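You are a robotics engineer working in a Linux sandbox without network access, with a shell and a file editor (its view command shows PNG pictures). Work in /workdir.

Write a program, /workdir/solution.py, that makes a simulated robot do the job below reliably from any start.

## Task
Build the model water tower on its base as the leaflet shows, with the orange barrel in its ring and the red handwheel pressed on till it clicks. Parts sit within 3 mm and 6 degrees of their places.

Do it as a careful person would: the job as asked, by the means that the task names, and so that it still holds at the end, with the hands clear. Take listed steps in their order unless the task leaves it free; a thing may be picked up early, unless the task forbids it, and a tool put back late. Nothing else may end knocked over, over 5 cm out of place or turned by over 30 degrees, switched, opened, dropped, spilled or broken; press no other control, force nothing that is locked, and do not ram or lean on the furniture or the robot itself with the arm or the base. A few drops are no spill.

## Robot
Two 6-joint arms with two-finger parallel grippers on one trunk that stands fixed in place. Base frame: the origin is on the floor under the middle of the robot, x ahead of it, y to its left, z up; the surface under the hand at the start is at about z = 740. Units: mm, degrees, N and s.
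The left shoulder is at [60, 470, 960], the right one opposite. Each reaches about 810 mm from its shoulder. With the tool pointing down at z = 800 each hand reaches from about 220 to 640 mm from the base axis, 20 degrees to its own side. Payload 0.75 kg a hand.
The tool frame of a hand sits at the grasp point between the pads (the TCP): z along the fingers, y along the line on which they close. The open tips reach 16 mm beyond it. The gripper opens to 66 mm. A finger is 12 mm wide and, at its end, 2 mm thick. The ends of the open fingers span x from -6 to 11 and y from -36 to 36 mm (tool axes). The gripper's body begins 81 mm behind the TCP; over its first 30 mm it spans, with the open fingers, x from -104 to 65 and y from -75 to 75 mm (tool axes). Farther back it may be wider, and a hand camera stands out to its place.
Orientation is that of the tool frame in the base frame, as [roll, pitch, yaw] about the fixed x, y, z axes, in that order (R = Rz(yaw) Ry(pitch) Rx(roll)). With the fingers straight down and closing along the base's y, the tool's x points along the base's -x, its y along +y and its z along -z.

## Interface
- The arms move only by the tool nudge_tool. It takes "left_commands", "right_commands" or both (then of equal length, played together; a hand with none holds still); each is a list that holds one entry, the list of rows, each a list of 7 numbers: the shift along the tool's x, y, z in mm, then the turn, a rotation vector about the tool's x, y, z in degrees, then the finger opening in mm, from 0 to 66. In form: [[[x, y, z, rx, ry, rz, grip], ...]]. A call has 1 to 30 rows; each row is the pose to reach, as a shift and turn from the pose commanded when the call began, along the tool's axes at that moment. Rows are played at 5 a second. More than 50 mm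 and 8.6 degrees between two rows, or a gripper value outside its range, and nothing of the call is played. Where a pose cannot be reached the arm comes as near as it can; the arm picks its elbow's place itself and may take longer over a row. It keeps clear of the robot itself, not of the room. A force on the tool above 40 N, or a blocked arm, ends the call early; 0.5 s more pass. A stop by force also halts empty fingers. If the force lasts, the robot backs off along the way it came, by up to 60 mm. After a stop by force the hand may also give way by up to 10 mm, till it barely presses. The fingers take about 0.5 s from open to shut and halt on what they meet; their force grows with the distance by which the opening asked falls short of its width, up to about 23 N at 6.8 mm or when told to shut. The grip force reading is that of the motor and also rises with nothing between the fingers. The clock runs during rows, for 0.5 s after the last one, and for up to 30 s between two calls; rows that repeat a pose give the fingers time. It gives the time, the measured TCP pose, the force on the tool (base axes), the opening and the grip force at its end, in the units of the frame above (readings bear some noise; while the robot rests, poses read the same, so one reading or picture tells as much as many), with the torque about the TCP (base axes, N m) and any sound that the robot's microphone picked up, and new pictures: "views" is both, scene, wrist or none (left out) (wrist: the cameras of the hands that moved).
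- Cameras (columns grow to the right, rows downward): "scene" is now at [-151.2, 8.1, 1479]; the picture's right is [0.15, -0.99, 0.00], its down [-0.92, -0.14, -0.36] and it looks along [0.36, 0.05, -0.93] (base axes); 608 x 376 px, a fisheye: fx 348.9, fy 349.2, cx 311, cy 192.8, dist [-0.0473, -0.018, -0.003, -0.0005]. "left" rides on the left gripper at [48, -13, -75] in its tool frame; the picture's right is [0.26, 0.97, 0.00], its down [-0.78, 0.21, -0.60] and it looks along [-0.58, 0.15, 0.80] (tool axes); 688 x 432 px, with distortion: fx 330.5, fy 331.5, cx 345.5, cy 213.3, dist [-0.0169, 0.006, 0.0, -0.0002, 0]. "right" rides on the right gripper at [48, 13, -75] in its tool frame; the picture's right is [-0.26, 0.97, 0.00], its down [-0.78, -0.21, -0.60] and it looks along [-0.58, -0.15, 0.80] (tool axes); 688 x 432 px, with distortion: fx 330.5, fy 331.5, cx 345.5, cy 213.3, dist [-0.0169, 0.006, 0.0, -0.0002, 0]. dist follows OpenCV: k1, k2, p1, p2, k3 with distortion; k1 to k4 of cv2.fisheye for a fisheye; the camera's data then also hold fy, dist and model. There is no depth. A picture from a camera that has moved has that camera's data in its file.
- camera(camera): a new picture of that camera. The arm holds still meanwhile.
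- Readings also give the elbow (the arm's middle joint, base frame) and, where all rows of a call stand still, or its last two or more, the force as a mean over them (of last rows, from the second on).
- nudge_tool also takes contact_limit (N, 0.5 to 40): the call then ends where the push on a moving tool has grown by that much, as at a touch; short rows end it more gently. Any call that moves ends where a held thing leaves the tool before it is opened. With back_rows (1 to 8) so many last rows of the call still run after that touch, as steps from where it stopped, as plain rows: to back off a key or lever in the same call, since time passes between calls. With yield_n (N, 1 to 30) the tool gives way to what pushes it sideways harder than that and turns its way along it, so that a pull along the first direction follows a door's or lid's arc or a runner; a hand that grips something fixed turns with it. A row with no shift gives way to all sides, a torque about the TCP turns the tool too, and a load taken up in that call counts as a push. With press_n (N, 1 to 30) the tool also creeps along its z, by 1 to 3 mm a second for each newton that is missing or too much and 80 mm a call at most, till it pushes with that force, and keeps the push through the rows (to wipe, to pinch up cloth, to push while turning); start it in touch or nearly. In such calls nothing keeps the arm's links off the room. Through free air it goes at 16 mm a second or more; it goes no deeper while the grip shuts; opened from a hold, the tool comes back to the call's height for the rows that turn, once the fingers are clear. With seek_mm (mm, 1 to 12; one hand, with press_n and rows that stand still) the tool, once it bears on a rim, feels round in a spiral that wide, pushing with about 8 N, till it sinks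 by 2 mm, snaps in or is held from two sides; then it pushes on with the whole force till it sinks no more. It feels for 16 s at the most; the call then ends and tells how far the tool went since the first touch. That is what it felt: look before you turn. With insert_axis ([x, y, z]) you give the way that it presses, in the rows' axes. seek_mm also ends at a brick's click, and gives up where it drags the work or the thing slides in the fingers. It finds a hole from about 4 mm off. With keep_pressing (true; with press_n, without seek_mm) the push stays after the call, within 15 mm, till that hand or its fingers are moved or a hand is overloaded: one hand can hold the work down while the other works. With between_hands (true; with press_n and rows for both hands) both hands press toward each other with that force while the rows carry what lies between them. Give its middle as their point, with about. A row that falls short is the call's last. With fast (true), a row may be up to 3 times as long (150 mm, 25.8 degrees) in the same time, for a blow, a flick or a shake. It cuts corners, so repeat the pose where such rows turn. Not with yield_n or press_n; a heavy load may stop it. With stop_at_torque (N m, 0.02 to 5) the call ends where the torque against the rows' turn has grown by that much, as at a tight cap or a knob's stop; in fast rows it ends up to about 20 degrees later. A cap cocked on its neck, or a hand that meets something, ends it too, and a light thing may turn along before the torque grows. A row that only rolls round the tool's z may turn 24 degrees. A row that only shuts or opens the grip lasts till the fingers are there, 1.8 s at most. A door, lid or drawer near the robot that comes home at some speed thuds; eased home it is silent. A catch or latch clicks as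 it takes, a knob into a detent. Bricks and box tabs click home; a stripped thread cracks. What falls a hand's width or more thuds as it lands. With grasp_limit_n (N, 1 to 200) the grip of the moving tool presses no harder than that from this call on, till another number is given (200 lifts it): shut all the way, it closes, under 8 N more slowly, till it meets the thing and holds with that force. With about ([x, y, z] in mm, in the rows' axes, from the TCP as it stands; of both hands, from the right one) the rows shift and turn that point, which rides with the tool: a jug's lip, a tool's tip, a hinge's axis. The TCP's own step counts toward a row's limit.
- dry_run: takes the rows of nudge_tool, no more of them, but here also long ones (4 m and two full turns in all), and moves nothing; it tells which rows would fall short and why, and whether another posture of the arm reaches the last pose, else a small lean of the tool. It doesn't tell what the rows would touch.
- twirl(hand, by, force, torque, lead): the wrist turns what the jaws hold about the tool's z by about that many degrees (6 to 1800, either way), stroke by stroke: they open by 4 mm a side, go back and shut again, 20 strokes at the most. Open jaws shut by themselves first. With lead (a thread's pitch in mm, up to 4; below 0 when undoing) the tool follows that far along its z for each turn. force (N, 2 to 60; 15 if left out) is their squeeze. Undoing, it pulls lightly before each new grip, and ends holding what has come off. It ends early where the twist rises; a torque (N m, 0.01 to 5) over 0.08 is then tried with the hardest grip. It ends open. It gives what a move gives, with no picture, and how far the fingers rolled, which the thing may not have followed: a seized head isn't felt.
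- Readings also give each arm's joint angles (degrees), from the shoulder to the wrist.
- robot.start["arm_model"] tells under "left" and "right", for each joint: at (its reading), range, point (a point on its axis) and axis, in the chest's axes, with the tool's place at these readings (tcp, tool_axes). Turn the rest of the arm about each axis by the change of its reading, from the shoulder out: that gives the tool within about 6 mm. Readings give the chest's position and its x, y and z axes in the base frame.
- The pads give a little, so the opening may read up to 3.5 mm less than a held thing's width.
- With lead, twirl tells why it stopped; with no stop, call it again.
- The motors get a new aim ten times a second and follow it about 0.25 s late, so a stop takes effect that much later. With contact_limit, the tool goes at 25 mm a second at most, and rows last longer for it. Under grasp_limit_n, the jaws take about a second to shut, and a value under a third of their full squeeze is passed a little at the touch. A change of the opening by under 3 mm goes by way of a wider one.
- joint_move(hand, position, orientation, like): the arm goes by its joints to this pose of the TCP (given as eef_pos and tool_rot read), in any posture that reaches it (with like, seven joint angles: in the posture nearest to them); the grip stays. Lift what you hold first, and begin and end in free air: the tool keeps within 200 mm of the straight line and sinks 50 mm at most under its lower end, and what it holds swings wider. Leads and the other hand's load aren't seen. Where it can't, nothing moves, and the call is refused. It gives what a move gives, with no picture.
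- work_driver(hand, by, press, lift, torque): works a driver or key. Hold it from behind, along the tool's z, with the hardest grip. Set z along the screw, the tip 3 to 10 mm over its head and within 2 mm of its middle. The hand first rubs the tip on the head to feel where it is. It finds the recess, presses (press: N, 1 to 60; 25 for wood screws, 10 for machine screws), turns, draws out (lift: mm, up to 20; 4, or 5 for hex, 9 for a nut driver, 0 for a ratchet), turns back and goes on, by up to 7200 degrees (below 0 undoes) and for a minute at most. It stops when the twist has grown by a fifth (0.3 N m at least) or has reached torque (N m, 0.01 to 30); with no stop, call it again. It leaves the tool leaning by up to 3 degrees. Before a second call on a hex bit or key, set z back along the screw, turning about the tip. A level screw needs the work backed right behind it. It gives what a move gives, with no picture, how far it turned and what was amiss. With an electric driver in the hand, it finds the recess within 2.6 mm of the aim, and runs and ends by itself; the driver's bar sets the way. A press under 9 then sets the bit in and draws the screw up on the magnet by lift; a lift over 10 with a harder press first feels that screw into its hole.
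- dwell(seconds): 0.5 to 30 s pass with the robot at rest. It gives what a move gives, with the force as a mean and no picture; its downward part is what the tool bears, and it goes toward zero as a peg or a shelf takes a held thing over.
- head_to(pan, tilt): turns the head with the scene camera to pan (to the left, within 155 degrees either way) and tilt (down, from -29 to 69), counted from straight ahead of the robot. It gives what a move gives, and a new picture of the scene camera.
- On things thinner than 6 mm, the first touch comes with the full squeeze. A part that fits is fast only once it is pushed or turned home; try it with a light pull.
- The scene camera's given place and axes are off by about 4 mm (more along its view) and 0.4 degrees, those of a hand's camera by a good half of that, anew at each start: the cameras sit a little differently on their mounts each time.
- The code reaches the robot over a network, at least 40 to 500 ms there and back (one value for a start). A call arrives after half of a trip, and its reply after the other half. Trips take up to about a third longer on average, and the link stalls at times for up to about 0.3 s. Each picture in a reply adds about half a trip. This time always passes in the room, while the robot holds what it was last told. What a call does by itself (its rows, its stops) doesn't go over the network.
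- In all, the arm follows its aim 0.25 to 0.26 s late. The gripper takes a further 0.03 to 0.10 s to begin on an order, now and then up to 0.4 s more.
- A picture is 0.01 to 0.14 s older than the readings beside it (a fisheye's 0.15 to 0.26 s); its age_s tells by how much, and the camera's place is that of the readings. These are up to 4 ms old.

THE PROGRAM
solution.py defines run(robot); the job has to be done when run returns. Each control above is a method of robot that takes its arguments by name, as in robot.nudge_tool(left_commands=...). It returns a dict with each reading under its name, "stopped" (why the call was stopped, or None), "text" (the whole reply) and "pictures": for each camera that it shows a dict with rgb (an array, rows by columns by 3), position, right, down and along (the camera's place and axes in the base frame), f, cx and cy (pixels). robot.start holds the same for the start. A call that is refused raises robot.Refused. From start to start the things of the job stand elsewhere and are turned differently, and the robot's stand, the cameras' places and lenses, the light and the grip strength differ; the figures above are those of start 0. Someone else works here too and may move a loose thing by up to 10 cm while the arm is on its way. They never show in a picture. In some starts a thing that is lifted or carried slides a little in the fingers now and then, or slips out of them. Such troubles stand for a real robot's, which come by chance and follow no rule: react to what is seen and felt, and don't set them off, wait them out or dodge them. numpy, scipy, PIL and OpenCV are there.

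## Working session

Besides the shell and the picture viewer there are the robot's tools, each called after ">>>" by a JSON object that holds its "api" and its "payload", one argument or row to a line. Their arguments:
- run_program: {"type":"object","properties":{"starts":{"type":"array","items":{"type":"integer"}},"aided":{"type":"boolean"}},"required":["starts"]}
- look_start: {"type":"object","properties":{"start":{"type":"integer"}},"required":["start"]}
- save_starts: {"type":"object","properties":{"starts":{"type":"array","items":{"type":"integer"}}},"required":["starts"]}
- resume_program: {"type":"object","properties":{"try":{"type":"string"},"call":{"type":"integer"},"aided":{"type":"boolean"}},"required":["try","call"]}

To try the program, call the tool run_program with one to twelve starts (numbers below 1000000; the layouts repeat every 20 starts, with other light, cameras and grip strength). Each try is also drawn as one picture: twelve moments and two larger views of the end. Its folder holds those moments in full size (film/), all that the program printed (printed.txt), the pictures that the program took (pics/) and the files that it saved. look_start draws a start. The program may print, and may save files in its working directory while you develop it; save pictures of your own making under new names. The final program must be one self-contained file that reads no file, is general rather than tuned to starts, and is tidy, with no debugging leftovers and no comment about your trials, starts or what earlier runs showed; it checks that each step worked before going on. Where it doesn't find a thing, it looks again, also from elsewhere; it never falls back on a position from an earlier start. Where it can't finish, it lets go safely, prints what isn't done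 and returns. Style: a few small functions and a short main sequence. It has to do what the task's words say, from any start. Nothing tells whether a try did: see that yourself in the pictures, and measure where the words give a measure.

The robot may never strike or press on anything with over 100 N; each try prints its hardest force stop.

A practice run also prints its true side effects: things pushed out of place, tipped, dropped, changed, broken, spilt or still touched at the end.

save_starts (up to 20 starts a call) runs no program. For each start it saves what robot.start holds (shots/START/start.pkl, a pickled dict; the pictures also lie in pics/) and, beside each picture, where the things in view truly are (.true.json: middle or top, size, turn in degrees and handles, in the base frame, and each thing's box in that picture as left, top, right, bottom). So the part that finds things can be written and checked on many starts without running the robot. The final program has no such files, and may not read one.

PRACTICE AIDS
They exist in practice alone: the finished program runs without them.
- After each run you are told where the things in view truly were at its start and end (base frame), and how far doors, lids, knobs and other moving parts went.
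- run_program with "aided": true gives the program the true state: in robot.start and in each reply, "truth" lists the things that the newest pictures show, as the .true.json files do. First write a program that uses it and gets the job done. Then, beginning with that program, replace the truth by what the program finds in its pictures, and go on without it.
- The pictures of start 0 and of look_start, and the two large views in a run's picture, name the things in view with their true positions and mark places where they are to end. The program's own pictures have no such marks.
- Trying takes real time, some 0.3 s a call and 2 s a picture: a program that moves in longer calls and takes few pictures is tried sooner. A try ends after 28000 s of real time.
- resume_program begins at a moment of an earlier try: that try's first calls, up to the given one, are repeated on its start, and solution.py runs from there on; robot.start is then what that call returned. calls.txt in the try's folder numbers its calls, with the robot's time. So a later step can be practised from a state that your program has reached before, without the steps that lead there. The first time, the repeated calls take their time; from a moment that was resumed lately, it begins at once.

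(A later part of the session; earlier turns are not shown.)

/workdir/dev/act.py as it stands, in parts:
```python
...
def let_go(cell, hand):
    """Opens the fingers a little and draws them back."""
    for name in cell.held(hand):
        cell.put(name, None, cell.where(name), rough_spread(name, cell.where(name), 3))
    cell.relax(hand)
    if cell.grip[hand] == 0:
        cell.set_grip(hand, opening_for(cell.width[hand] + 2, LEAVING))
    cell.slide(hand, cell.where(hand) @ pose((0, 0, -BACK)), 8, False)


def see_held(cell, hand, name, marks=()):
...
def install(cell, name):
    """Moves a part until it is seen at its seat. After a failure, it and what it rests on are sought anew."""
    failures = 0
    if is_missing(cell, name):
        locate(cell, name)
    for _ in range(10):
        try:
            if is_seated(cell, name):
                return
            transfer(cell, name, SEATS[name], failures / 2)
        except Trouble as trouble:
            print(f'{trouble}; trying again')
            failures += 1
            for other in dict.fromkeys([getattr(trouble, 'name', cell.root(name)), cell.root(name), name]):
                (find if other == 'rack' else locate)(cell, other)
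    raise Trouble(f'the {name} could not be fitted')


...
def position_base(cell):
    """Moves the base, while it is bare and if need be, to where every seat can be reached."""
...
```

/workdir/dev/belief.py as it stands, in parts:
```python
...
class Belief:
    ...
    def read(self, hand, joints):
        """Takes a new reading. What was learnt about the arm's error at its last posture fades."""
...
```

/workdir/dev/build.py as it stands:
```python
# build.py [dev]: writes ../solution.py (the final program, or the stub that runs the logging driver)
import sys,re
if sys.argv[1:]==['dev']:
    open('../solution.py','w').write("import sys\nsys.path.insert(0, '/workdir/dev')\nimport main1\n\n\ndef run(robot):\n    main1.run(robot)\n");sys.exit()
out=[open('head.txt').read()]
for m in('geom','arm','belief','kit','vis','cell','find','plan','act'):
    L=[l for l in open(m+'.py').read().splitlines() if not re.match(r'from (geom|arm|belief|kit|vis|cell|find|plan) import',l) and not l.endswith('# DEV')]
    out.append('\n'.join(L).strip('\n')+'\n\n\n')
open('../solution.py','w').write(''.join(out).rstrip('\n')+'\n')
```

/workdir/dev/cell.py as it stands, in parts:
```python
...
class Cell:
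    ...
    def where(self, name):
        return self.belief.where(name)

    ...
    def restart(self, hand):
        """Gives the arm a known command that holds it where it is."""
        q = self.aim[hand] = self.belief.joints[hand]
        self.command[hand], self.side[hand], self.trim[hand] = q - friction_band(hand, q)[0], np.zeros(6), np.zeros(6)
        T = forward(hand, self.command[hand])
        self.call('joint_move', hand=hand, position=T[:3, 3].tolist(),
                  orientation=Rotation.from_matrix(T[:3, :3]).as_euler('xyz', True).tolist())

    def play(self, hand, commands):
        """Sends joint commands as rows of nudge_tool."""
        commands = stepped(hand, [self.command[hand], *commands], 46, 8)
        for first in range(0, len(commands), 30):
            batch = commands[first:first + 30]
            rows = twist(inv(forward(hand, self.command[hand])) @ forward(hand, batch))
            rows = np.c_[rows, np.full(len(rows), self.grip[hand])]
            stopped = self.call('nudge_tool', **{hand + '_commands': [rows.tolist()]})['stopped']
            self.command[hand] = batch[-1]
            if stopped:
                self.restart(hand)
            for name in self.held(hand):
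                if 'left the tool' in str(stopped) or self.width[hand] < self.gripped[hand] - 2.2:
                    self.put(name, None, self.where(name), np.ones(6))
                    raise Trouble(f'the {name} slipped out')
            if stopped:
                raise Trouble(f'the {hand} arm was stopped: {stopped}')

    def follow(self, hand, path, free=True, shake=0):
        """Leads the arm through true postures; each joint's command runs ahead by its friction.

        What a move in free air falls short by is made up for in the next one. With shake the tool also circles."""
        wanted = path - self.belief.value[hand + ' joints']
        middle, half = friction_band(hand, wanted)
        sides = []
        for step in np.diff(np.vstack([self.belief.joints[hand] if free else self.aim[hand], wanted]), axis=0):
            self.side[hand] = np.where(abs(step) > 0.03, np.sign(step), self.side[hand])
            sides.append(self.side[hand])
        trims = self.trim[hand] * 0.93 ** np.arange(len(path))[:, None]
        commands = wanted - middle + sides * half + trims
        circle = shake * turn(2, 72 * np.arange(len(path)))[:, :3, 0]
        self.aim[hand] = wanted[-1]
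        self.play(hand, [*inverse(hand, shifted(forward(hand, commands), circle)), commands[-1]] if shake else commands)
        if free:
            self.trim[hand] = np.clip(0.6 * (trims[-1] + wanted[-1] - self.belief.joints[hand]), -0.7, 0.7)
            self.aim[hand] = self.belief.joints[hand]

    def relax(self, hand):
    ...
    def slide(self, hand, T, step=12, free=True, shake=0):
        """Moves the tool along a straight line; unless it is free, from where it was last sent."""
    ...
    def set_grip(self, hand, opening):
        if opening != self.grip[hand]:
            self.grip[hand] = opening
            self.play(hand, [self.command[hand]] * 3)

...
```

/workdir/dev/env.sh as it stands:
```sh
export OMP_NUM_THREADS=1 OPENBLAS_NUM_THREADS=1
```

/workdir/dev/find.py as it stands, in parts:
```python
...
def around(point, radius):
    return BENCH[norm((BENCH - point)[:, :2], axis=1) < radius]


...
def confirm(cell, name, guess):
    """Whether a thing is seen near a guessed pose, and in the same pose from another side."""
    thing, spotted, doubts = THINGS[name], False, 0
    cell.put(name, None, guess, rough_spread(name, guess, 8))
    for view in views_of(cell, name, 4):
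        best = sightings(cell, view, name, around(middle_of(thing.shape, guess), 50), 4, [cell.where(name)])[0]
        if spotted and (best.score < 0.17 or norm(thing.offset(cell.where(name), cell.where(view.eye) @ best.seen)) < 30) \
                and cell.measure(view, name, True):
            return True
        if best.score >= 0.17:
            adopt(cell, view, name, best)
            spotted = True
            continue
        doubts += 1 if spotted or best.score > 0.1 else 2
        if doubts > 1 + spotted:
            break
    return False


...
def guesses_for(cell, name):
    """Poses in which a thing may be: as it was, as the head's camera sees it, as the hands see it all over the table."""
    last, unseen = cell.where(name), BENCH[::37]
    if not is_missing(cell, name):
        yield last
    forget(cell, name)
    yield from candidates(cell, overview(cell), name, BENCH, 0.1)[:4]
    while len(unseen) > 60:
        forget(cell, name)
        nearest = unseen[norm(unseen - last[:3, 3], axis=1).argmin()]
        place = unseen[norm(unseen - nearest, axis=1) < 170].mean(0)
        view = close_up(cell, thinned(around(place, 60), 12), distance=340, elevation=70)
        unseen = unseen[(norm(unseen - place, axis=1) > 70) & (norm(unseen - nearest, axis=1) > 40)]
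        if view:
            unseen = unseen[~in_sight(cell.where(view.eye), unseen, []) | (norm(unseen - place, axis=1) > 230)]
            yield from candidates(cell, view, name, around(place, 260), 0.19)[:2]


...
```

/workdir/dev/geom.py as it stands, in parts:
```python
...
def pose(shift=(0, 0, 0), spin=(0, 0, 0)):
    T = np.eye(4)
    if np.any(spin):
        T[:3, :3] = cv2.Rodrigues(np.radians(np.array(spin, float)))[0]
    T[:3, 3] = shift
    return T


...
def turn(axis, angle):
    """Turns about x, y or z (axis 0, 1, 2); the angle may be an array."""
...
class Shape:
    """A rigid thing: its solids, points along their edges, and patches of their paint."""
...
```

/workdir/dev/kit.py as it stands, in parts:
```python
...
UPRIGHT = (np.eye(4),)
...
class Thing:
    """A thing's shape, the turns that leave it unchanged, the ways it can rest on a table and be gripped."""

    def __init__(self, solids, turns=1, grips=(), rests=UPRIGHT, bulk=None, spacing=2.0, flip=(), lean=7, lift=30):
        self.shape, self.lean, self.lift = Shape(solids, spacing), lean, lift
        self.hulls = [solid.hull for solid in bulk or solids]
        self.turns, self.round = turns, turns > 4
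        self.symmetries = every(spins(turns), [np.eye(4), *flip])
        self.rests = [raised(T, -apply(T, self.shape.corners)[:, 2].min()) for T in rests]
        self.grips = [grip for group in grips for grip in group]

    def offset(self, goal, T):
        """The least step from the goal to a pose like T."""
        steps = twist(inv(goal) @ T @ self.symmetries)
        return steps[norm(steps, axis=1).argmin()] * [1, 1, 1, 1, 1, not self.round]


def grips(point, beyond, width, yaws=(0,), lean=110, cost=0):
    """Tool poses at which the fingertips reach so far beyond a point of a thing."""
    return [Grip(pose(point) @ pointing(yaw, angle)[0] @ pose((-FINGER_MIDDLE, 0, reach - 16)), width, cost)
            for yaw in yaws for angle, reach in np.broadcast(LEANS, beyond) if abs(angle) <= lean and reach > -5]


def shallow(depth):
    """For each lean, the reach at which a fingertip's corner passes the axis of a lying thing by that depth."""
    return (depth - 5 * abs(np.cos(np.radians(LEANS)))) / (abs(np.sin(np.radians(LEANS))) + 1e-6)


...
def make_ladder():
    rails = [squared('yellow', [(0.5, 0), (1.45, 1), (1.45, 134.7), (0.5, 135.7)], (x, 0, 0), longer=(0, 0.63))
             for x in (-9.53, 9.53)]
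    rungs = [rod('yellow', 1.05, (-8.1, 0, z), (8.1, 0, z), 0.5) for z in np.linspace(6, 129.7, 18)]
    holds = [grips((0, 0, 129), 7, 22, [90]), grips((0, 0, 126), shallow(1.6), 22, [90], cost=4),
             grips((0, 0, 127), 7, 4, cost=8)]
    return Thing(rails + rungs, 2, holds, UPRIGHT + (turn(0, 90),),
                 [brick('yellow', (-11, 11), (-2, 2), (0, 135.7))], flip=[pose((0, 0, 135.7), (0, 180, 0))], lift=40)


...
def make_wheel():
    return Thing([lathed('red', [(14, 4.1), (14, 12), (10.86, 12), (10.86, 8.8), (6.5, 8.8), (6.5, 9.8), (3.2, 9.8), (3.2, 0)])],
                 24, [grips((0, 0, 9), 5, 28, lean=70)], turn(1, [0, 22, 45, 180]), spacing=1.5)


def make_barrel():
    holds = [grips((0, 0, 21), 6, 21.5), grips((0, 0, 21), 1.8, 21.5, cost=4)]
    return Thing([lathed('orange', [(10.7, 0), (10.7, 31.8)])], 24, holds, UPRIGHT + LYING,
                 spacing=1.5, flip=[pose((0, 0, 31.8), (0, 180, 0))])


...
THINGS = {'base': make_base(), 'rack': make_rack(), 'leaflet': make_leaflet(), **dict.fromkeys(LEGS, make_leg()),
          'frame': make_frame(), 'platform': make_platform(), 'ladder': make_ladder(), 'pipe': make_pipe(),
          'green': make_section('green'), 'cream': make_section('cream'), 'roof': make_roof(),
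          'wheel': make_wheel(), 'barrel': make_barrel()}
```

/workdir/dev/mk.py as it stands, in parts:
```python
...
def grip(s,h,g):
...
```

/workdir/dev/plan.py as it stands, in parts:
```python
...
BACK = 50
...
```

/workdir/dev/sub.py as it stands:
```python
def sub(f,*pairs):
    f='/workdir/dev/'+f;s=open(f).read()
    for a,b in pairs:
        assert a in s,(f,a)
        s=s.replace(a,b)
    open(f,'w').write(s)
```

View /workdir/dev/v/a.png

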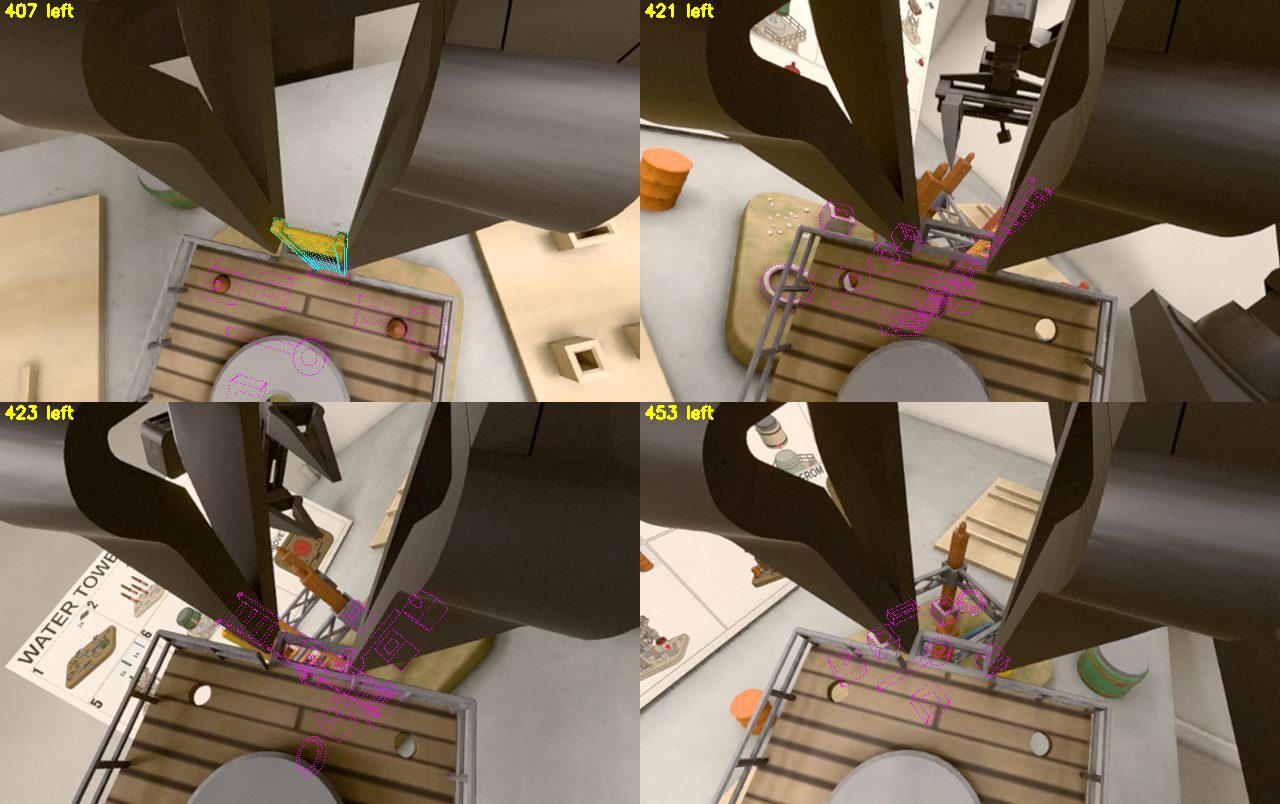

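```bash
cd /workdir/dev; . ./env.sh; cat > e7.py <<'E'
from sub import sub
sub('cell.py',("""            if stopped:
                self.restart(hand)
            for name""","""            for arm in HANDS if stopped else ():
                self.restart(arm)
            for name"""),
("""            self.trim[hand] = np.clip(0.6 * (trims[-1] + wanted[-1] - self.belief.joints[hand]), -0.7, 0.7)
            self.aim[hand] = self.belief.joints[hand]
""","""            bias = trims[-1] + wanted[-1] - self.belief.joints[hand]
            self.trim[hand], self.aim[hand] = np.clip(0.6 * bias, -0.7, 0.7), self.belief.joints[hand]
            if abs(bias[:3]).max() > 2:
                self.restart(hand)
"""))
sub('kit.py',("""    holds = [grips((0, 0, 129), 7, 22, [90]), grips((0, 0, 126), shallow(1.6), 22, [90], cost=4),
             grips((0, 0, 127), 7, 4, cost=8)]
""","""    holds = [*(grips((0, y, 131), 5, 22, [90]) for y in (-2, 2)),
             grips((0, 0, 126), shallow(1.6), 22, [90], cost=4), grips((0, 0, 129), 5, 4, cost=8)]
"""))
sub('act.py',('''    """Opens the fingers a little and draws them back."""''','''    """Opens the fingers a little, short of anything that they meet, and draws them back."""'''),
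("""LEAVING))
    cell.slide(hand, cell.where(hand) @ pose((0, 0, -BACK)), 8, False)""","""LEAVING))
        if cell.width[hand] < cell.grip[hand] - 2:
            cell.set_grip(hand, cell.width[hand] - 1)
    cell.slide(hand, cell.where(hand) @ pose((0, 0, -BACK)), 8, False)"""),
("""                (find if other == 'rack' else locate)(cell, other)
""","""                (find if other == 'rack' else locate)(cell, other)
            position_base(cell)
"""))
E
python e7.py
for s in 53 41; do echo == $s; sed -n '1,/position_base/p' ../runs/022_start$s/log.txt | grep  "find \|sight\|->\|False" | cut -c1-130 | awk '/find/{n=0} {n++; if(n<40) print}' | sed -n '/find \(barrel\|wheel\)/,$p' | head -50; done
```

```text
== 53
 172.5 #61  find barrel
 179.2 #63   sight 063_scene barrel 0.20[0.47, 0.42, 1.0]@[728, 502, 763] 0.19[0.43, 0.44, 1.0]@[733, 534, 758] 0.18[0.44, 0.41, 1
 184.5 #65    sight 065_left barrel 0.19[0.3, 0.64, 1.0]@[771, 526, 756] 0.18[0.3, 0.6, 1.0]@[765, 495, 749] 0.14[0.29, 0.49, 1.0]
 192.0 #67    sight 067_left barrel 0.21[0.35, 0.6, 0.99]@[782, 467, 743] 0.19[0.35, 0.55, 0.98]@[782, 467, 743] 0.16[0.3, 0.55, 0
 200.7 #69    sight 069_left barrel 0.21[0.46, 0.6, 0.78]@[734, 469, 740] 0.20[0.45, 0.59, 0.76]@[765, 466, 741] 0.19[0.36, 0.54, 
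 206.3 #71    sight 071_left barrel 0.24[0.41, 0.58, 1.0]@[754, 482, 756] 0.22[0.45, 0.49, 1.0]@[782, 494, 746] 0.14[0.33, 0.41, 1
 206.3 #71    -> False
 211.1 #73    sight 073_left barrel 0.18[0.28, 0.63, 1.0]@[745, 529, 755] 0.15[0.26, 0.57, 1.0]@[747, 497, 752] 0.14[0.27, 0.52, 1
 219.0 #75    sight 075_left barrel 0.15[0.36, 0.42, 1.0]@[735, 468, 771] 0.14[0.32, 0.43, 1.0]@[744, 499, 771] 0.14[0.37, 0.36, 1
 219.0 #75    see 075_left barrel False m0.23 n114 d[-0.  -1.4  0.  -0.5  1.7 -0.1] sd[0.8 0.5 0.5 0.6 1.5 0.2] 
 224.1 #77    sight 077_left barrel 0.23[0.48, 0.48, 1.0]@[811, 478, 758] 0.21[0.45, 0.45, 1.0]@[785, 497, 759] 0.15[0.39, 0.37, 1
 229.6 #79    sight 079_left barrel 0.24[0.43, 0.57, 1.0]@[798, 586, 745] 0.22[0.44, 0.51, 1.0]@[799, 597, 771] 0.18[0.39, 0.46, 1
 229.6 #79    -> False
 233.6 #81    sight 081_left barrel 0.25[0.48, 0.53, 1.0]@[745, 481, 764] 0.22[0.41, 0.53, 1.0]@[745, 477, 761] 0.22[0.42, 0.52, 1
 239.5 #83    sight 083_left barrel 0.21[0.43, 0.5, 1.0]@[779, 486, 762] 0.21[0.42, 0.5, 1.0]@[729, 454, 773] 0.17[0.33, 0.52, 1.0
 248.5 #85    sight 085_left barrel 0.28[0.52, 0.54, 1.0]@[765, 527, 762] 0.24[0.45, 0.54, 1.0]@[735, 522, 756] 0.22[0.45, 0.54, 0
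 253.1 #87    sight 087_left barrel 0.14[0.25, 0.56, 1.0]@[764, 502, 756] 0.13[0.25, 0.53, 1.0]@[765, 501, 755] 0.13[0.23, 0.58, 1
 253.1 #87    see 087_left barrel False m0.21 n116 d[ 0.8 -1.2 -0.9 -0.3 -0.2 -0.1] sd[0.5 0.4 0.4 0.2 0.3 0.2] 
 253.1 #87    -> False
 261.4 #89    sight 089_left barrel 0.29[0.41, 0.7, 1.0]@[769, 355, 785] 0.17[0.28, 0.61, 1.0]@[746, 358, 772] 0.17[0.29, 0.57, 1.
 270.3 #91    sight 091_left barrel 0.29[0.5, 0.59, 1.0]@[744, 359, 762] 0.29[0.49, 0.59, 1.0]@[744, 359, 762] 0.29[0.5, 0.59, 1.0
 280.0 #93    sight 093_left barrel 0.26[0.38, 0.69, 1.0]@[756, 352, 756] 0.23[0.36, 0.64, 1.0]@[771, 325, 764] 0.18[0.37, 0.49, 1
 289.8 #95    sight 095_left barrel 0.23[0.42, 0.54, 1.0]@[772, 392, 763] 0.22[0.42, 0.54, 1.0]@[747, 373, 766] 0.22[0.4, 0.55, 1.
 289.8 #95    -> False
 296.9 #97   sight 097_right barrel 0.11[0.57, 0.18, 1.0]@[413, 212, 754] 0.07[0.54, 0.14, 1.0]@[558, 314, 758] 0.02[0.4, 0.04, 1.
 303.9 #99   sight 099_right barrel 0.12[0.49, 0.27, 0.91]@[382, -80, 748] 0.10[0.45, 0.23, 0.96]@[306, -86, 750] 0.07[0.33, 0.33,
 309.2 #101   sight 101_right barrel 0.15[0.46, 0.33, 1.0]@[465, -442, 753] 0.13[0.53, 0.25, 1.0]@[439, -456, 757] 0.12[0.49, 0.26
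 314.6 #103   sight 103_right barrel 0.24[0.51, 0.49, 0.98]@[613, -27, 757] 0.20[0.52, 0.49, 0.76]@[616, -27, 753] 0.17[0.55, 0.34
 321.6 #105    sight 105_right barrel 0.07[0.43, 0.16, 0.98]@[613, -27, 760] 1.8s
 321.6 #105    -> False
 326.6 #107   sight 107_left barrel 0.64[0.74, 0.87, 1.0]@[529, 298, 746] 0.63[0.75, 0.84, 1.0]@[528, 298, 746] 0.52[0.7, 0.86, 0.
 333.1 #109    sight 109_left barrel 0.64[0.76, 0.84, 1.0]@[558, 298, 750] 0.63[0.74, 0.85, 1.0]@[559, 298, 750] 0.63[0.74, 0.84, 
 338.8 #111    sight 111_left barrel 0.62[0.74, 0.83, 1.0]@[558, 299, 749] 0.61[0.74, 0.83, 1.0]@[558, 299, 749] 0.61[0.74, 0.83, 
 338.8 #111    -> True
 338.8 #111   -> True
 338.8 #111  find wheel
 352.1 #114   sight 114_scene wheel 0.51[0.58, 0.88, 1.0]@[320, 90, 764] 0.42[0.47, 0.9, 1.0]@[323, 91, 758] 0.42[0.46, 0.9, 1.0]@
 359.3 #116    sight 116_left wheel 0.61[0.76, 0.8, 1.0]@[332, 88, 739] 0.60[0.76, 0.8, 1.0]@[332, 88, 739] 0.60[0.76, 0.79, 1.0]@
 366.1 #118    sight 118_left wheel 0.53[0.76, 0.7, 1.0]@[330, 88, 740] 0.50[0.76, 0.65, 1.0]@[330, 88, 740] 0.50[0.76, 0.65, 1.0]
 366.1 #118    -> True
 366.1 #118   -> True
 366.1 #118  find base
 372.2 #120    sight 120_right base 0.34[0.67, 0.5, 1.0]@[346, -28, 740] 0.34[0.67, 0.5, 1.0]@[346, -28, 740] 0.33[0.67, 0.5, 1.0]
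 380.2 #123    sight 123_right base 0.45[0.69, 0.66, 1.0]@[346, -27, 739] 0.45[0.69, 0.66, 1.0]@[346, -27, 739] 0.45[0.69, 0.66, 1
 380.2 #123    -> True
 380.2 #123   -> True
== 41
 254.2 #78  find barrel
 261.8 #80   sight 080_scene barrel 0.46[0.76, 0.6, 1.0]@[395, 416, 767] 0.39[0.74, 0.53, 1.0]@[412, 430, 739] 0.25[0.52, 0.48, 1.
 266.0 #82    sight 082_left barrel 0.76[0.87, 0.87, 1.0]@[418, 418, 743] 0.76[0.87, 0.87, 1.0]@[418, 418, 743] 0.34[0.44, 0.87, 0
 271.9 #84    sight 084_left barrel 0.75[0.86, 0.87, 1.0]@[418, 417, 741] 0.75[0.86, 0.87, 1.0]@[418, 417, 741] 0.74[0.85, 0.87, 1
 271.9 #84    -> True
 271.9 #84   -> True
 271.9 #84  find wheel
 279.8 #86   sight 086_scene wheel 0.52[0.6, 0.88, 1.0]@[488, 402, 758] 0.44[0.51, 0.87, 1.0]@[492, 405, 749] 0.43[0.5, 0.87, 1.0]
 285.3 #88    sight 088_left wheel 0.64[0.81, 0.79, 1.0]@[502, 396, 742] 0.59[0.81, 0.73, 1.0]@[502, 396, 742] 0.56[0.81, 0.69, 1.
 291.6 #90    sight 090_left wheel 0.69[0.83, 0.83, 1.0]@[501, 395, 741] 0.66[0.82, 0.81, 1.0]@[501, 395, 741] 0.65[0.82, 0.79, 1.
 291.6 #90    -> True
 291.6 #90   -> True
 291.6 #90  find base
 299.2 #92    sight 092_left base 0.46[0.74, 0.62, 1.0]@[533, 30, 740] 0.46[0.74, 0.62, 1.0]@[533, 30, 740] 0.46[0.74, 0.62, 1.0]@
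 308.8 #95    sight 095_right base 0.50[0.77, 0.65, 1.0]@[532, 29, 741] 0.50[0.77, 0.65, 1.0]@[532, 29, 741] 0.50[0.77, 0.64, 1.0]
 308.8 #95    -> True
 308.8 #95   -> True
```

```bash
cd /workdir/dev; . ./env.sh; cat > w10.py <<'E'
import glob,re,collections,sys,numpy as np
good=collections.defaultdict(list);bad=collections.defaultdict(list)
for f in sum([glob.glob(f'/workdir/runs/{r}_*/log.txt') for r in sys.argv[1:]],[]):
    L=open(f).read().split('position_base')[0].splitlines();cur=None
    for l in L:
        m=re.search(r'confirm (\w+)',l)
        if m: cur=m[1];S=[]
        m=re.search(r'sight \d+_(left|right) (\w+) ([\d.]+)\[([\d.]+), ([\d.]+)',l)
        if m and cur: S.append(float(m[3]))
        m=re.search(r'-> (True|False)',l)
        if m and cur:
            (good if m[1]=='True' else bad)[cur].append(max(S[-2:]) if m[1]=='True' else max(S or [0]));cur=None
for k in good: print(k,'good',np.sort(good[k])[:8],'bad',np.sort(bad[k])[::-1][:8],len(good[k]),len(bad[k]))
E
python w10.py 020 021 022
```

```text
base good [0.39 0.39 0.4  0.4  0.41 0.42 0.42 0.42] bad [] 22 0
rack good [0.27 0.32 0.37 0.37 0.38 0.39 0.39 0.4 ] bad [] 17 0
platform good [0.25 0.27 0.3  0.35 0.35 0.35 0.36 0.37] bad [0.12 0.1 ] 16 2
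frame good [0.21 0.22 0.28 0.3  0.3  0.3  0.31 0.31] bad [0.02] 17 1
green good [0.19 0.21 0.26 0.29 0.31 0.33 0.34 0.34] bad [0.1  0.09 0.08 0.08 0.08 0.07 0.05 0.04] 17 10
roof good [0.4  0.47 0.49 0.49 0.51 0.51 0.52 0.53] bad [0.53 0.12 0.07] 17 3
cream good [0.24 0.29 0.29 0.31 0.31 0.32 0.32 0.32] bad [0.13 0.12 0.1  0.09 0.08 0.05 0.01] 17 7
barrel good [0.6  0.64 0.65 0.67 0.68 0.68 0.69 0.69] bad [0.38 0.29 0.28 0.25 0.24 0.24 0.17 0.07] 17 11
wheel good [0.58 0.59 0.59 0.6  0.61 0.61 0.63 0.63] bad [] 17 0
```

```bash
cd /workdir/dev; . ./env.sh; cat > e8.py <<'E'
from sub import sub
sub('kit.py',('''    """A thing's shape, the turns that leave it unchanged, the ways it can rest on a table and be gripped."""

    def __init__(self, solids, turns=1, grips=(), rests=UPRIGHT, bulk=None, spacing=2.0, flip=(), lean=7, lift=30):
        self.shape, self.lean, self.lift = Shape(solids, spacing), lean, lift
''','''    """A thing's shape, the turns that leave it unchanged, the ways it can rest on a table and be gripped.

    A close-up of it has at least the given score."""

    def __init__(self, solids, turns=1, grips=(), rests=UPRIGHT, bulk=None, spacing=2.0, flip=(), lean=7, lift=30, score=0.17):
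        self.shape, self.lean, self.lift, self.score = Shape(solids, spacing), lean, lift, score
'''),("turn(1, [0, 22, 45, 180]), spacing=1.5)","turn(1, [0, 22, 45, 180]), spacing=1.5, score=0.33)"),
("spacing=1.5, flip=[pose((0, 0, 31.8), (0, 180, 0))])","spacing=1.5, flip=[pose((0, 0, 31.8), (0, 180, 0))], score=0.33)"))
sub('find.py',("best.score < 0.17 or","best.score < thing.score or"),("best.score >= 0.17","best.score >= thing.score"),("best.score > 0.1 else","best.score > 0.6 * thing.score else"),
("around(place, 260), 0.19)","around(place, 260), THINGS[name].score + 0.02)"))
E
python e8.py; grep -n "sight .*_\(left\|right\) \(barrel\|wheel\)" ../runs/02[012]_*/log.txt | awk '{print $6}' | cut -c1-4 | sort | uniq -c | awk '{printf "%s:%s ",$2,$1}'; python build.py dev; timeout 500 python mk.py 3 2>&1 | tail -3
```

```text
0.58:4 0.61:1 0.63:1 0.65:2 0.66:1 0.67:2 0.69:3 0.70:2 0.71:4 barr:73 whee:31 done 14 cpu 78
3 sim 915 calls 404 pics 202 leg:l10 leg:l30 leg:l30 leg:l60 fra:r0 pla:r0 lad:l30 pip:l40 gre:r0 cre:r10 roo:r10 whe~:l0 whe~:r0 whe:r30 bar:l60
```

>>> {"api": "run_program", "payload": {
  "starts": [45,48,49,51,44,50,53,47]
}}

```text
start 45: the program ran to its end; ended at 1385 s after 703 calls; force stops 0; side effects: none; picture: runs/023_start45/film.png
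truly, at the start (base frame, mm): tower base middle [549.0, -39.0, 759.0], turned 170.0 degrees; tower leg middle [617.0, 296.0, 805.0], turned -96.0 degrees; tower leg middle [611.0, 244.0, 805.0], turned -96.0 degrees; tower leg middle [605.0, 191.0, 805.0], turned -96.0 degrees; tower leg middle [599.0, 138.0, 805.0], turned -96.0 degrees; grey brace frame middle [489.0, -431.0, 759.0], turned -176.0 degrees; tower platform middle [617.0, -363.0, 767.0], turned -67.0 degrees; blue standpipe middle [540.0, 285.0, 816.0], turned -96.0 degrees; yellow model ladder middle [533.0, 185.0, 815.0], turned -96.0 degrees; green tank section middle [373.0, -27.0, 761.0], turned 139.0 degrees; cream tank section middle [392.0, -240.0, 769.0], turned 145.0 degrees; red tank roof middle [370.0, -510.0, 760.0], turned 65.0 degrees; orange model barrel middle [361.0, 215.0, 756.0], turned -166.0 degrees; red handwheel middle [507.0, 398.0, 746.0], turned 167.0 degrees; rusty roadside barrier middle [655.0, 813.0, 752.0], turned -86.0 degrees; tank board middle [514.0, -298.0, 748.0], turned -87.0 degrees
truly, at the end (base frame, mm): tower base middle [509.0, 1.0, 759.0], turned -162.0 degrees; tower leg middle [489.0, -52.0, 811.0], turned -72.0 degrees; tower leg middle [467.0, 17.0, 811.0], turned -162.0 degrees; tower leg middle [535.0, 39.0, 811.0], turned -162.0 degrees; grey brace frame middle [512.0, -6.0, 816.0], turned -72.0 degrees; tower platform middle [511.0, 0.0, 869.0], turned -162.0 degrees; blue standpipe middle [512.0, -6.0, 822.0], turned -163.0 degrees; yellow model ladder middle [494.0, 49.0, 821.0], turned -161.0 degrees; green tank section middle [513.0, -6.0, 884.0], turned -158.0 degrees; cream tank section middle [513.0, -6.0, 920.0], turned -107.0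 degrees; red tank roof middle [513.0, -6.0, 955.0], turned -129.0 degrees; orange model barrel middle [571.0, 50.0, 770.0], turned 47.0 degrees; red handwheel middle [432.0, -1.0, 776.0], turned -71.0 degrees; tank board middle [514.0, -298.0, 748.0], turned -87.0 degrees; girder board middle [529.0, 225.0, 753.0], turned -97.0 degrees
done 14 cpu 145

start 48: the program ran to its end; ended at 1177 s after 713 calls; force stops 0; side effects: none; picture: runs/023_start48/film.png
truly, at the start (base frame, mm): tower base middle [487.0, -1.0, 759.0], turned 20.0 degrees; tower leg middle [599.0, 311.0, 805.0], turned -92.0 degrees; tower leg middle [597.0, 258.0, 805.0], turned -92.0 degrees; tower leg middle [595.0, 205.0, 805.0], turned -92.0 degrees; tower leg middle [593.0, 152.0, 805.0], turned -92.0 degrees; grey brace frame middle [589.0, -196.0, 761.0], turned -155.0 degrees; tower platform middle [651.0, -406.0, 761.0], turned 83.0 degrees; blue standpipe middle [523.0, 294.0, 816.0], turned -92.0 degrees; yellow model ladder middle [523.0, 194.0, 815.0], turned -92.0 degrees; green tank section middle [407.0, -195.0, 769.0], turned 89.0 degrees; cream tank section middle [387.0, -294.0, 769.0], turned -178.0 degrees; red tank roof middle [470.0, -330.0, 768.0], turned 62.0 degrees; orange model barrel middle [364.0, 182.0, 756.0], turned 10.0 degrees; red handwheel middle [462.0, 417.0, 746.0], turned -8.0 degrees; tank board middle [505.0, -310.0, 748.0], turned -90.0 degrees; rusty roadside barrier middle [655.0, 813.0, 752.0], turned -86.0 degrees
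truly, at the end (base frame, mm): tower base middle [446.0, -1.0, 759.0], turned 33.0 degrees; tower leg middle [451.0, 55.0, 811.0], turned -57.0 degrees; tower leg middle [490.0, -6.0, 811.0], turned -57.0 degrees; tower leg middle [391.0, 16.0, 811.0], turned -147.0 degrees; tower leg middle [429.0, -45.0, 811.0], turned -57.0 degrees; grey brace frame middle [440.0, 5.0, 816.0], turned -147.0 degrees; tower platform middle [444.0, 0.0, 869.0], turned 32.0 degrees; blue standpipe middle [441.0, 5.0, 822.0], turned -147.0 degrees; yellow model ladder middle [472.0, -44.0, 821.0], turned -147.0 degrees; green tank section middle [440.0, 5.0, 884.0], turned -134.0 degrees; cream tank section middle [441.0, 5.0, 920.0], turned -54.0 degrees; red tank roof middle [441.0, 4.0, 955.0], turned -161.0 degrees; orange model barrel middle [397.0, -65.0, 770.0], turned -51.0 degrees; red handwheel middle [519.0, 20.0, 776.0], turned 129.0 degrees; tank board middle [505.0, -310.0, 748.0], turned -90.0 degrees; girder board middle [516.0, 237.0, 753.0], turned -91.0 degrees
done 14 cpu 157

start 49: the program ran to its end; ended at 1518 s after 879 calls; force stops 0; side effects: none; picture: runs/023_start49/film.png
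truly, at the start (base frame, mm): tower base middle [493.0, -29.0, 759.0], turned -72.0 degrees; tower leg middle [557.0, 323.0, 805.0], turned -99.0 degrees; tower leg middle [549.0, 270.0, 805.0], turned -99.0 degrees; tower leg middle [541.0, 218.0, 805.0], turned -99.0 degrees; tower leg middle [532.0, 166.0, 805.0], turned -99.0 degrees; grey brace frame middle [484.0, -227.0, 764.0], turned 10.0 degrees; tower platform middle [562.0, -378.0, 767.0], turned 24.0 degrees; blue standpipe middle [480.0, 315.0, 816.0], turned -99.0 degrees; yellow model ladder middle [468.0, 215.0, 815.0], turned -99.0 degrees; green tank section middle [371.0, -304.0, 769.0], turned -71.0 degrees; cream tank section middle [331.0, -497.0, 761.0], turned 6.0 degrees; red tank roof middle [433.0, -489.0, 760.0], turned -76.0 degrees; orange model barrel middle [506.0, 244.0, 764.0], turned 153.0 degrees; red handwheel middle [310.0, 6.0, 746.0], turned 147.0 degrees; girder board middle [471.0, 255.0, 753.0], turned -99.0 degrees; tank board middle [455.0, -310.0, 748.0], turned -90.0 degrees
truly, at the end (base frame, mm): tower base middle [470.0, 7.0, 759.0], turned -91.0 degrees; tower leg middle [514.0, -29.0, 811.0], turned -91.0 degrees; tower leg middle [441.0, -28.0, 811.0], turned 89.0 degrees; tower leg middle [514.0, 43.0, 811.0], turned -1.0 degrees; tower leg middle [442.0, 44.0, 811.0], turned -1.0 degrees; grey brace frame middle [478.0, 8.0, 816.0], turned -1.0 degrees; tower platform middle [471.0, 8.0, 869.0], turned -91.0 degrees; blue standpipe middle [478.0, 7.0, 822.0], turned 119.0 degrees; yellow model ladder middle [419.0, 8.0, 821.0], turned -91.0 degrees; green tank section middle [478.0, 8.0, 884.0], turned -133.0 degrees; cream tank section middle [478.0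, 9.0, 920.0], turned -70.0 degrees; red tank roof middle [479.0, 9.0, 955.0], turned 73.0 degrees; orange model barrel middle [444.0, 81.0, 770.0], turned 32.0 degrees; red handwheel middle [447.0, -66.0, 776.0], turned 133.0 degrees; tank board middle [455.0, -310.0, 748.0], turned -90.0 degrees; girder board middle [471.0, 255.0, 753.0], turned -99.0 degrees
the leg 4 does not go in; trying again
the leg 4 does not go in; trying again
done 14 cpu 203

start 51: the program ran to its end; ended at 863 s after 390 calls; force stops 0; side effects: none; picture: runs/023_start51/film.png
truly, at the start (base frame, mm): tower base middle [546.0, -43.0, 759.0], turned -175.0 degrees; tower leg middle [577.0, 298.0, 805.0], turned -92.0 degrees; tower leg middle [575.0, 245.0, 805.0], turned -92.0 degrees; tower leg middle [573.0, 192.0, 805.0], turned -92.0 degrees; tower leg middle [572.0, 140.0, 805.0], turned -92.0 degrees; grey brace frame middle [540.0, -202.0, 763.0], turned 110.0 degrees; tower platform middle [646.0, -397.0, 761.0], turned -19.0 degrees; blue standpipe middle [502.0, 281.0, 816.0], turned -92.0 degrees; yellow model ladder middle [502.0, 181.0, 815.0], turned -92.0 degrees; green tank section middle [378.0, -212.0, 769.0], turned -54.0 degrees; cream tank section middle [481.0, -488.0, 761.0], turned 123.0 degrees; red tank roof middle [436.0, -336.0, 768.0], turned 59.0 degrees; red handwheel middle [360.0, 1.0, 746.0], turned 177.0 degrees; tank board middle [498.0, -308.0, 748.0], turned -89.0 degrees; water tower leaflet middle [796.0, -93.0, 873.0], turned -91.0 degrees; rusty roadside barrier middle [655.0, 813.0, 752.0], turned -86.0 degrees
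truly, at the end (base frame, mm): tower base middle [518.0, -9.0, 759.0], turned -148.0 degrees; tower leg middle [511.0, -65.0, 811.0], turned -59.0 degrees; tower leg middle [473.0, -4.0, 811.0], turned -58.0 degrees; tower leg middle [573.0, -27.0, 811.0], turned -59.0 degrees; tower leg middle [535.0, 34.0, 811.0], turned -59.0 degrees; grey brace frame middle [523.0, -15.0, 816.0], turned 122.0 degrees; tower platform middle [646.0, -397.0, 761.0], turned -19.0 degrees; blue standpipe middle [500.0, 281.0, 816.0], turned -92.0 degrees; yellow model ladder middle [501.0, 180.0, 815.0], turned -92.0 degrees; green tank section middle [378.0, -212.0, 769.0], turned -54.0 degrees; cream tank section middle [481.0, -488.0, 761.0], turned 123.0 degrees; red tank roof middle [436.0, -336.0, 768.0], turned 59.0 degrees; red handwheel middle [360.0, 1.0, 746.0], turned 177.0 degrees; tank board middle [498.0, -308.0, 748.0], turned -89.0 degrees; girder board middle [498.0, 221.0, 753.0], turned -92.0 degrees; water tower leaflet middle [796.0, -93.0, 873.0], turned -91.0 degrees
there is no way to grip the platform; trying again
there is no way to grip the platform; trying again
there is no way to grip the platform; trying again
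there is no way to grip the platform; trying again
there is no way to grip the platform; trying again
there is no way to grip the platform; trying again
there is no way to grip the platform; trying again
there is no way to grip the platform; trying again
there is no way to grip the platform; trying again
there is no way to grip the platform; trying again
GAVE UP: the platform could not be fitted
done 6 cpu 315

start 44: the program ran to its end; ended at 1660 s after 814 calls; force stops 0; side effects: none; picture: runs/023_start44/film.png
truly, at the start (base frame, mm): tower base middle [498.0, -5.0, 759.0], turned -8.0 degrees; tower leg middle [587.0, 319.0, 805.0], turned -93.0 degrees; tower leg middle [584.0, 266.0, 805.0], turned -93.0 degrees; tower leg middle [581.0, 213.0, 805.0], turned -93.0 degrees; tower leg middle [578.0, 160.0, 805.0], turned -93.0 degrees; grey brace frame middle [411.0, -187.0, 756.0], turned -173.0 degrees; tower platform middle [547.0, -273.0, 766.0], turned 75.0 degrees; blue standpipe middle [511.0, 304.0, 816.0], turned -93.0 degrees; yellow model ladder middle [509.0, 203.0, 815.0], turned -93.0 degrees; green tank section middle [447.0, -501.0, 761.0], turned 79.0 degrees; cream tank section middle [353.0, -414.0, 761.0], turned 2.0 degrees; red tank roof middle [543.0, -478.0, 765.0], turned -145.0 degrees; orange model barrel middle [343.0, 202.0, 756.0], turned -165.0 degrees; red handwheel middle [399.0, 133.0, 750.0], turned 87.0 degrees; tank board middle [512.0, -311.0, 748.0], turned -90.0 degrees; rusty roadside barrier middle [655.0, 813.0, 752.0], turned -86.0 degrees
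truly, at the end (base frame, mm): tower base middle [450.0, -9.0, 759.0], turned -6.0 degrees; tower leg middle [490.0, 31.0, 811.0], turned -7.0 degrees; tower leg middle [482.0, -41.0, 811.0], turned -97.0 degrees; tower leg middle [418.0, 39.0, 811.0], turned 173.0 degrees; tower leg middle [410.0, -33.0, 811.0], turned 173.0 degrees; grey brace frame middle [450.0, -1.0, 816.0], turned 84.0 degrees; tower platform middle [450.0, -8.0, 869.0], turned -7.0 degrees; blue standpipe middle [451.0, -1.0, 822.0], turned -165.0 degrees; yellow model ladder middle [444.0, -60.0, 821.0], turned 173.0 degrees; green tank section middle [450.0, -1.0, 884.0], turned -171.0 degrees; cream tank section middle [450.0, 0.0, 920.0], turned -141.0 degrees; red tank roof middle [450.0, 0.0, 955.0], turned -3.0 degrees; orange model barrel middle [343.0, 202.0, 756.0], turned -165.0 degrees; red handwheel middle [525.0, -32.0, 780.0], turned 116.0 degrees; tank board middle [511.0, -250.0, 748.0], turned -93.0 degrees; girder board middle [506.0, 243.0, 753.0], turned -94.0 degrees
the wheel is not where it should be; trying again
the wheel is not where it should be; trying again
the wheel is not where it should be; trying again
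the wheel is not where it should be; trying again
the wheel is not where it should be; trying again
the wheel is not where it should be; trying again
the wheel is not where it should be; trying again
the wheel is not where it should be; trying again
GAVE UP: the wheel could not be fitted
done 12 cpu 179

start 50: the program ran to its end; ended at 1285 s after 682 calls; force stops 0; side effects: none; picture: runs/023_start50/film.png
truly, at the start (base frame, mm): tower base middle [457.0, -93.0, 759.0], turned -89.0 degrees; tower leg middle [480.0, 270.0, 805.0], turned -90.0 degrees; tower leg middle [480.0, 217.0, 805.0], turned -90.0 degrees; tower leg middle [480.0, 164.0, 805.0], turned -90.0 degrees; tower leg middle [480.0, 111.0, 805.0], turned -90.0 degrees; grey brace frame middle [465.0, -290.0, 765.0], turned -90.0 degrees; tower platform middle [539.0, -493.0, 760.0], turned 130.0 degrees; blue standpipe middle [405.0, 250.0, 816.0], turned -90.0 degrees; yellow model ladder middle [409.0, 150.0, 815.0], turned -90.0 degrees; green tank section middle [283.0, -138.0, 761.0], turned -174.0 degrees; cream tank section middle [388.0, -543.0, 761.0], turned -25.0 degrees; red tank roof middle [288.0, -407.0, 768.0], turned 10.0 degrees; orange model barrel middle [535.0, 58.0, 756.0], turned 150.0 degrees; red handwheel middle [348.0, 352.0, 746.0], turned 175.0 degrees; tank board middle [405.0, -360.0, 748.0], turned -90.0 degrees; girder board middle [405.0, 190.0, 753.0], turned -90.0 degrees
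truly, at the end (base frame, mm): tower base middle [432.0, -55.0, 759.0], turned -116.0 degrees; tower leg middle [456.0, -106.0, 811.0], turned -26.0 degrees; tower leg middle [392.0, -74.0, 811.0], turned 154.0 degrees; tower leg middle [488.0, -41.0, 811.0], turned -26.0 degrees; tower leg middle [423.0, -9.0, 811.0], turned -26.0 degrees; grey brace frame middle [440.0, -58.0, 816.0], turned -116.0 degrees; tower platform middle [434.0, -55.0, 869.0], turned -116.0 degrees; blue standpipe middle [440.0, -58.0, 822.0], turned 152.0 degrees; yellow model ladder middle [388.0, -37.0, 822.0], turned -117.0 degrees; green tank section middle [440.0, -59.0, 884.0], turned 25.0 degrees; cream tank section middle [440.0, -58.0, 920.0], turned 172.0 degrees; red tank roof middle [441.0, -59.0, 955.0], turned -93.0 degrees; orange model barrel middle [441.0, 24.0, 770.0], turned 110.0 degrees; red handwheel middle [380.0, -111.0, 776.0], turned 118.0 degrees; tank board middle [405.0, -360.0, 748.0], turned -90.0 degrees; girder board middle [403.0, 191.0, 753.0], turned -90.0 degrees
done 14 cpu 177

start 53: the program ran to its end; ended at 1458 s after 908 calls; force stops 0; side effects: none; picture: runs/023_start53/film.png
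truly, at the start (base frame, mm): tower base middle [340.0, -18.0, 759.0], turned -180.0 degrees; tower leg middle [480.0, 320.0, 805.0], turned -90.0 degrees; tower leg middle [480.0, 267.0, 805.0], turned -90.0 degrees; tower leg middle [480.0, 214.0, 805.0], turned -90.0 degrees; tower leg middle [480.0, 161.0, 805.0], turned -90.0 degrees; grey brace frame middle [465.0, -240.0, 765.0], turned -90.0 degrees; tower platform middle [503.0, -459.0, 760.0], turned -143.0 degrees; blue standpipe middle [405.0, 300.0, 816.0], turned -90.0 degrees; yellow model ladder middle [409.0, 200.0, 815.0], turned -90.0 degrees; green tank section middle [368.0, -183.0, 769.0], turned -28.0 degrees; cream tank section middle [589.0, -274.0, 761.0], turned 55.0 degrees; red tank roof middle [314.0, -357.0, 768.0], turned -32.0 degrees; orange model barrel middle [535.0, 304.0, 751.0], turned -92.0 degrees; red handwheel middle [325.0, 90.0, 746.0], turned -102.0 degrees; tank board middle [405.0, -310.0, 748.0], turned -90.0 degrees; girder board middle [405.0, 240.0, 753.0], turned -90.0 degrees
truly, at the end (base frame, mm): tower base middle [381.0, -18.0, 759.0], turned -179.0 degrees; tower leg middle [347.0, -62.0, 811.0], turned -89.0 degrees; tower leg middle [346.0, 10.0, 811.0], turned -179.0 degrees; tower leg middle [419.0, -61.0, 811.0], turned -89.0 degrees; tower leg middle [418.0, 11.0, 811.0], turned 91.0 degrees; grey brace frame middle [383.0, -25.0, 816.0], turned 1.0 degrees; tower platform middle [382.0, -18.0, 869.0], turned -179.0 degrees; blue standpipe middle [382.0, -26.0, 822.0], turned -93.0 degrees; yellow model ladder middle [382.0, 33.0, 821.0], turned -179.0 degrees; green tank section middle [382.0, -24.0, 884.0], turned 63.0 degrees; cream tank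 section middle [382.0, -24.0, 920.0], turned 85.0 degrees; red tank roof middle [383.0, -24.0, 955.0], turned 102.0 degrees; orange model barrel middle [457.0, 10.0, 770.0], turned 69.0 degrees; red handwheel middle [308.0, 3.0, 776.0], turned -26.0 degrees; tank board middle [405.0, -310.0, 748.0], turned -90.0 degrees; girder board middle [401.0, 240.0, 753.0], turned -90.0 degrees
the ladder is not where it should be; trying again
done 14 cpu 178

start 47: the program ran to its end; ended at 1195 s after 734 calls; force stops 0; side effects: none; picture: runs/023_start47/film.png
truly, at the start (base frame, mm): tower base middle [535.0, -9.0, 759.0], turned -87.0 degrees; tower leg middle [580.0, 320.0, 805.0], turned -90.0 degrees; tower leg middle [580.0, 267.0, 805.0], turned -90.0 degrees; tower leg middle [580.0, 214.0, 805.0], turned -90.0 degrees; tower leg middle [580.0, 161.0, 805.0], turned -90.0 degrees; grey brace frame middle [521.0, -217.0, 764.0], turned -18.0 degrees; tower platform middle [605.0, -409.0, 764.0], turned 116.0 degrees; blue standpipe middle [505.0, 300.0, 816.0], turned -90.0 degrees; yellow model ladder middle [509.0, 200.0, 815.0], turned -90.0 degrees; green tank section middle [383.0, -9.0, 761.0], turned -47.0 degrees; cream tank section middle [417.0, -453.0, 766.0], turned -99.0 degrees; red tank roof middle [362.0, -194.0, 766.0], turned -26.0 degrees; orange model barrel middle [419.0, 76.0, 756.0], turned 65.0 degrees; red handwheel middle [504.0, 396.0, 746.0], turned -52.0 degrees; tank board middle [495.0, -297.0, 748.0], turned -91.0 degrees; rusty roadside barrier middle [655.0, 813.0, 752.0], turned -86.0 degrees
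truly, at the end (base frame, mm): tower base middle [509.0, 15.0, 759.0], turned -102.0 degrees; tower leg middle [545.0, -28.0, 811.0], turned -12.0 degrees; tower leg middle [474.0, -13.0, 811.0], turned -12.0 degrees; tower leg middle [559.0, 43.0, 811.0], turned -12.0 degrees; tower leg middle [489.0, 57.0, 811.0], turned -102.0 degrees; grey brace frame middle [517.0, 14.0, 816.0], turned -12.0 degrees; tower platform middle [510.0, 16.0, 869.0], turned -102.0 degrees; blue standpipe middle [517.0, 14.0, 822.0], turned -22.0 degrees; yellow model ladder middle [459.0, 26.0, 821.0], turned -102.0 degrees; green tank section middle [517.0, 14.0, 884.0], turned -89.0 degrees; cream tank section middle [517.0, 14.0, 920.0], turned 55.0 degrees; red tank roof middle [517.0, 14.0, 955.0], turned -125.0 degrees; orange model barrel middle [498.0, 94.0, 770.0], turned -38.0 degrees; red handwheel middle [472.0, -52.0, 776.0], turned -33.0 degrees; tank board middle [495.0, -297.0, 748.0], turned -91.0 degrees; girder board middle [501.0, 240.0, 753.0], turned -89.0 degrees
the pipe does not go in; trying again
done 14 cpu 144
```

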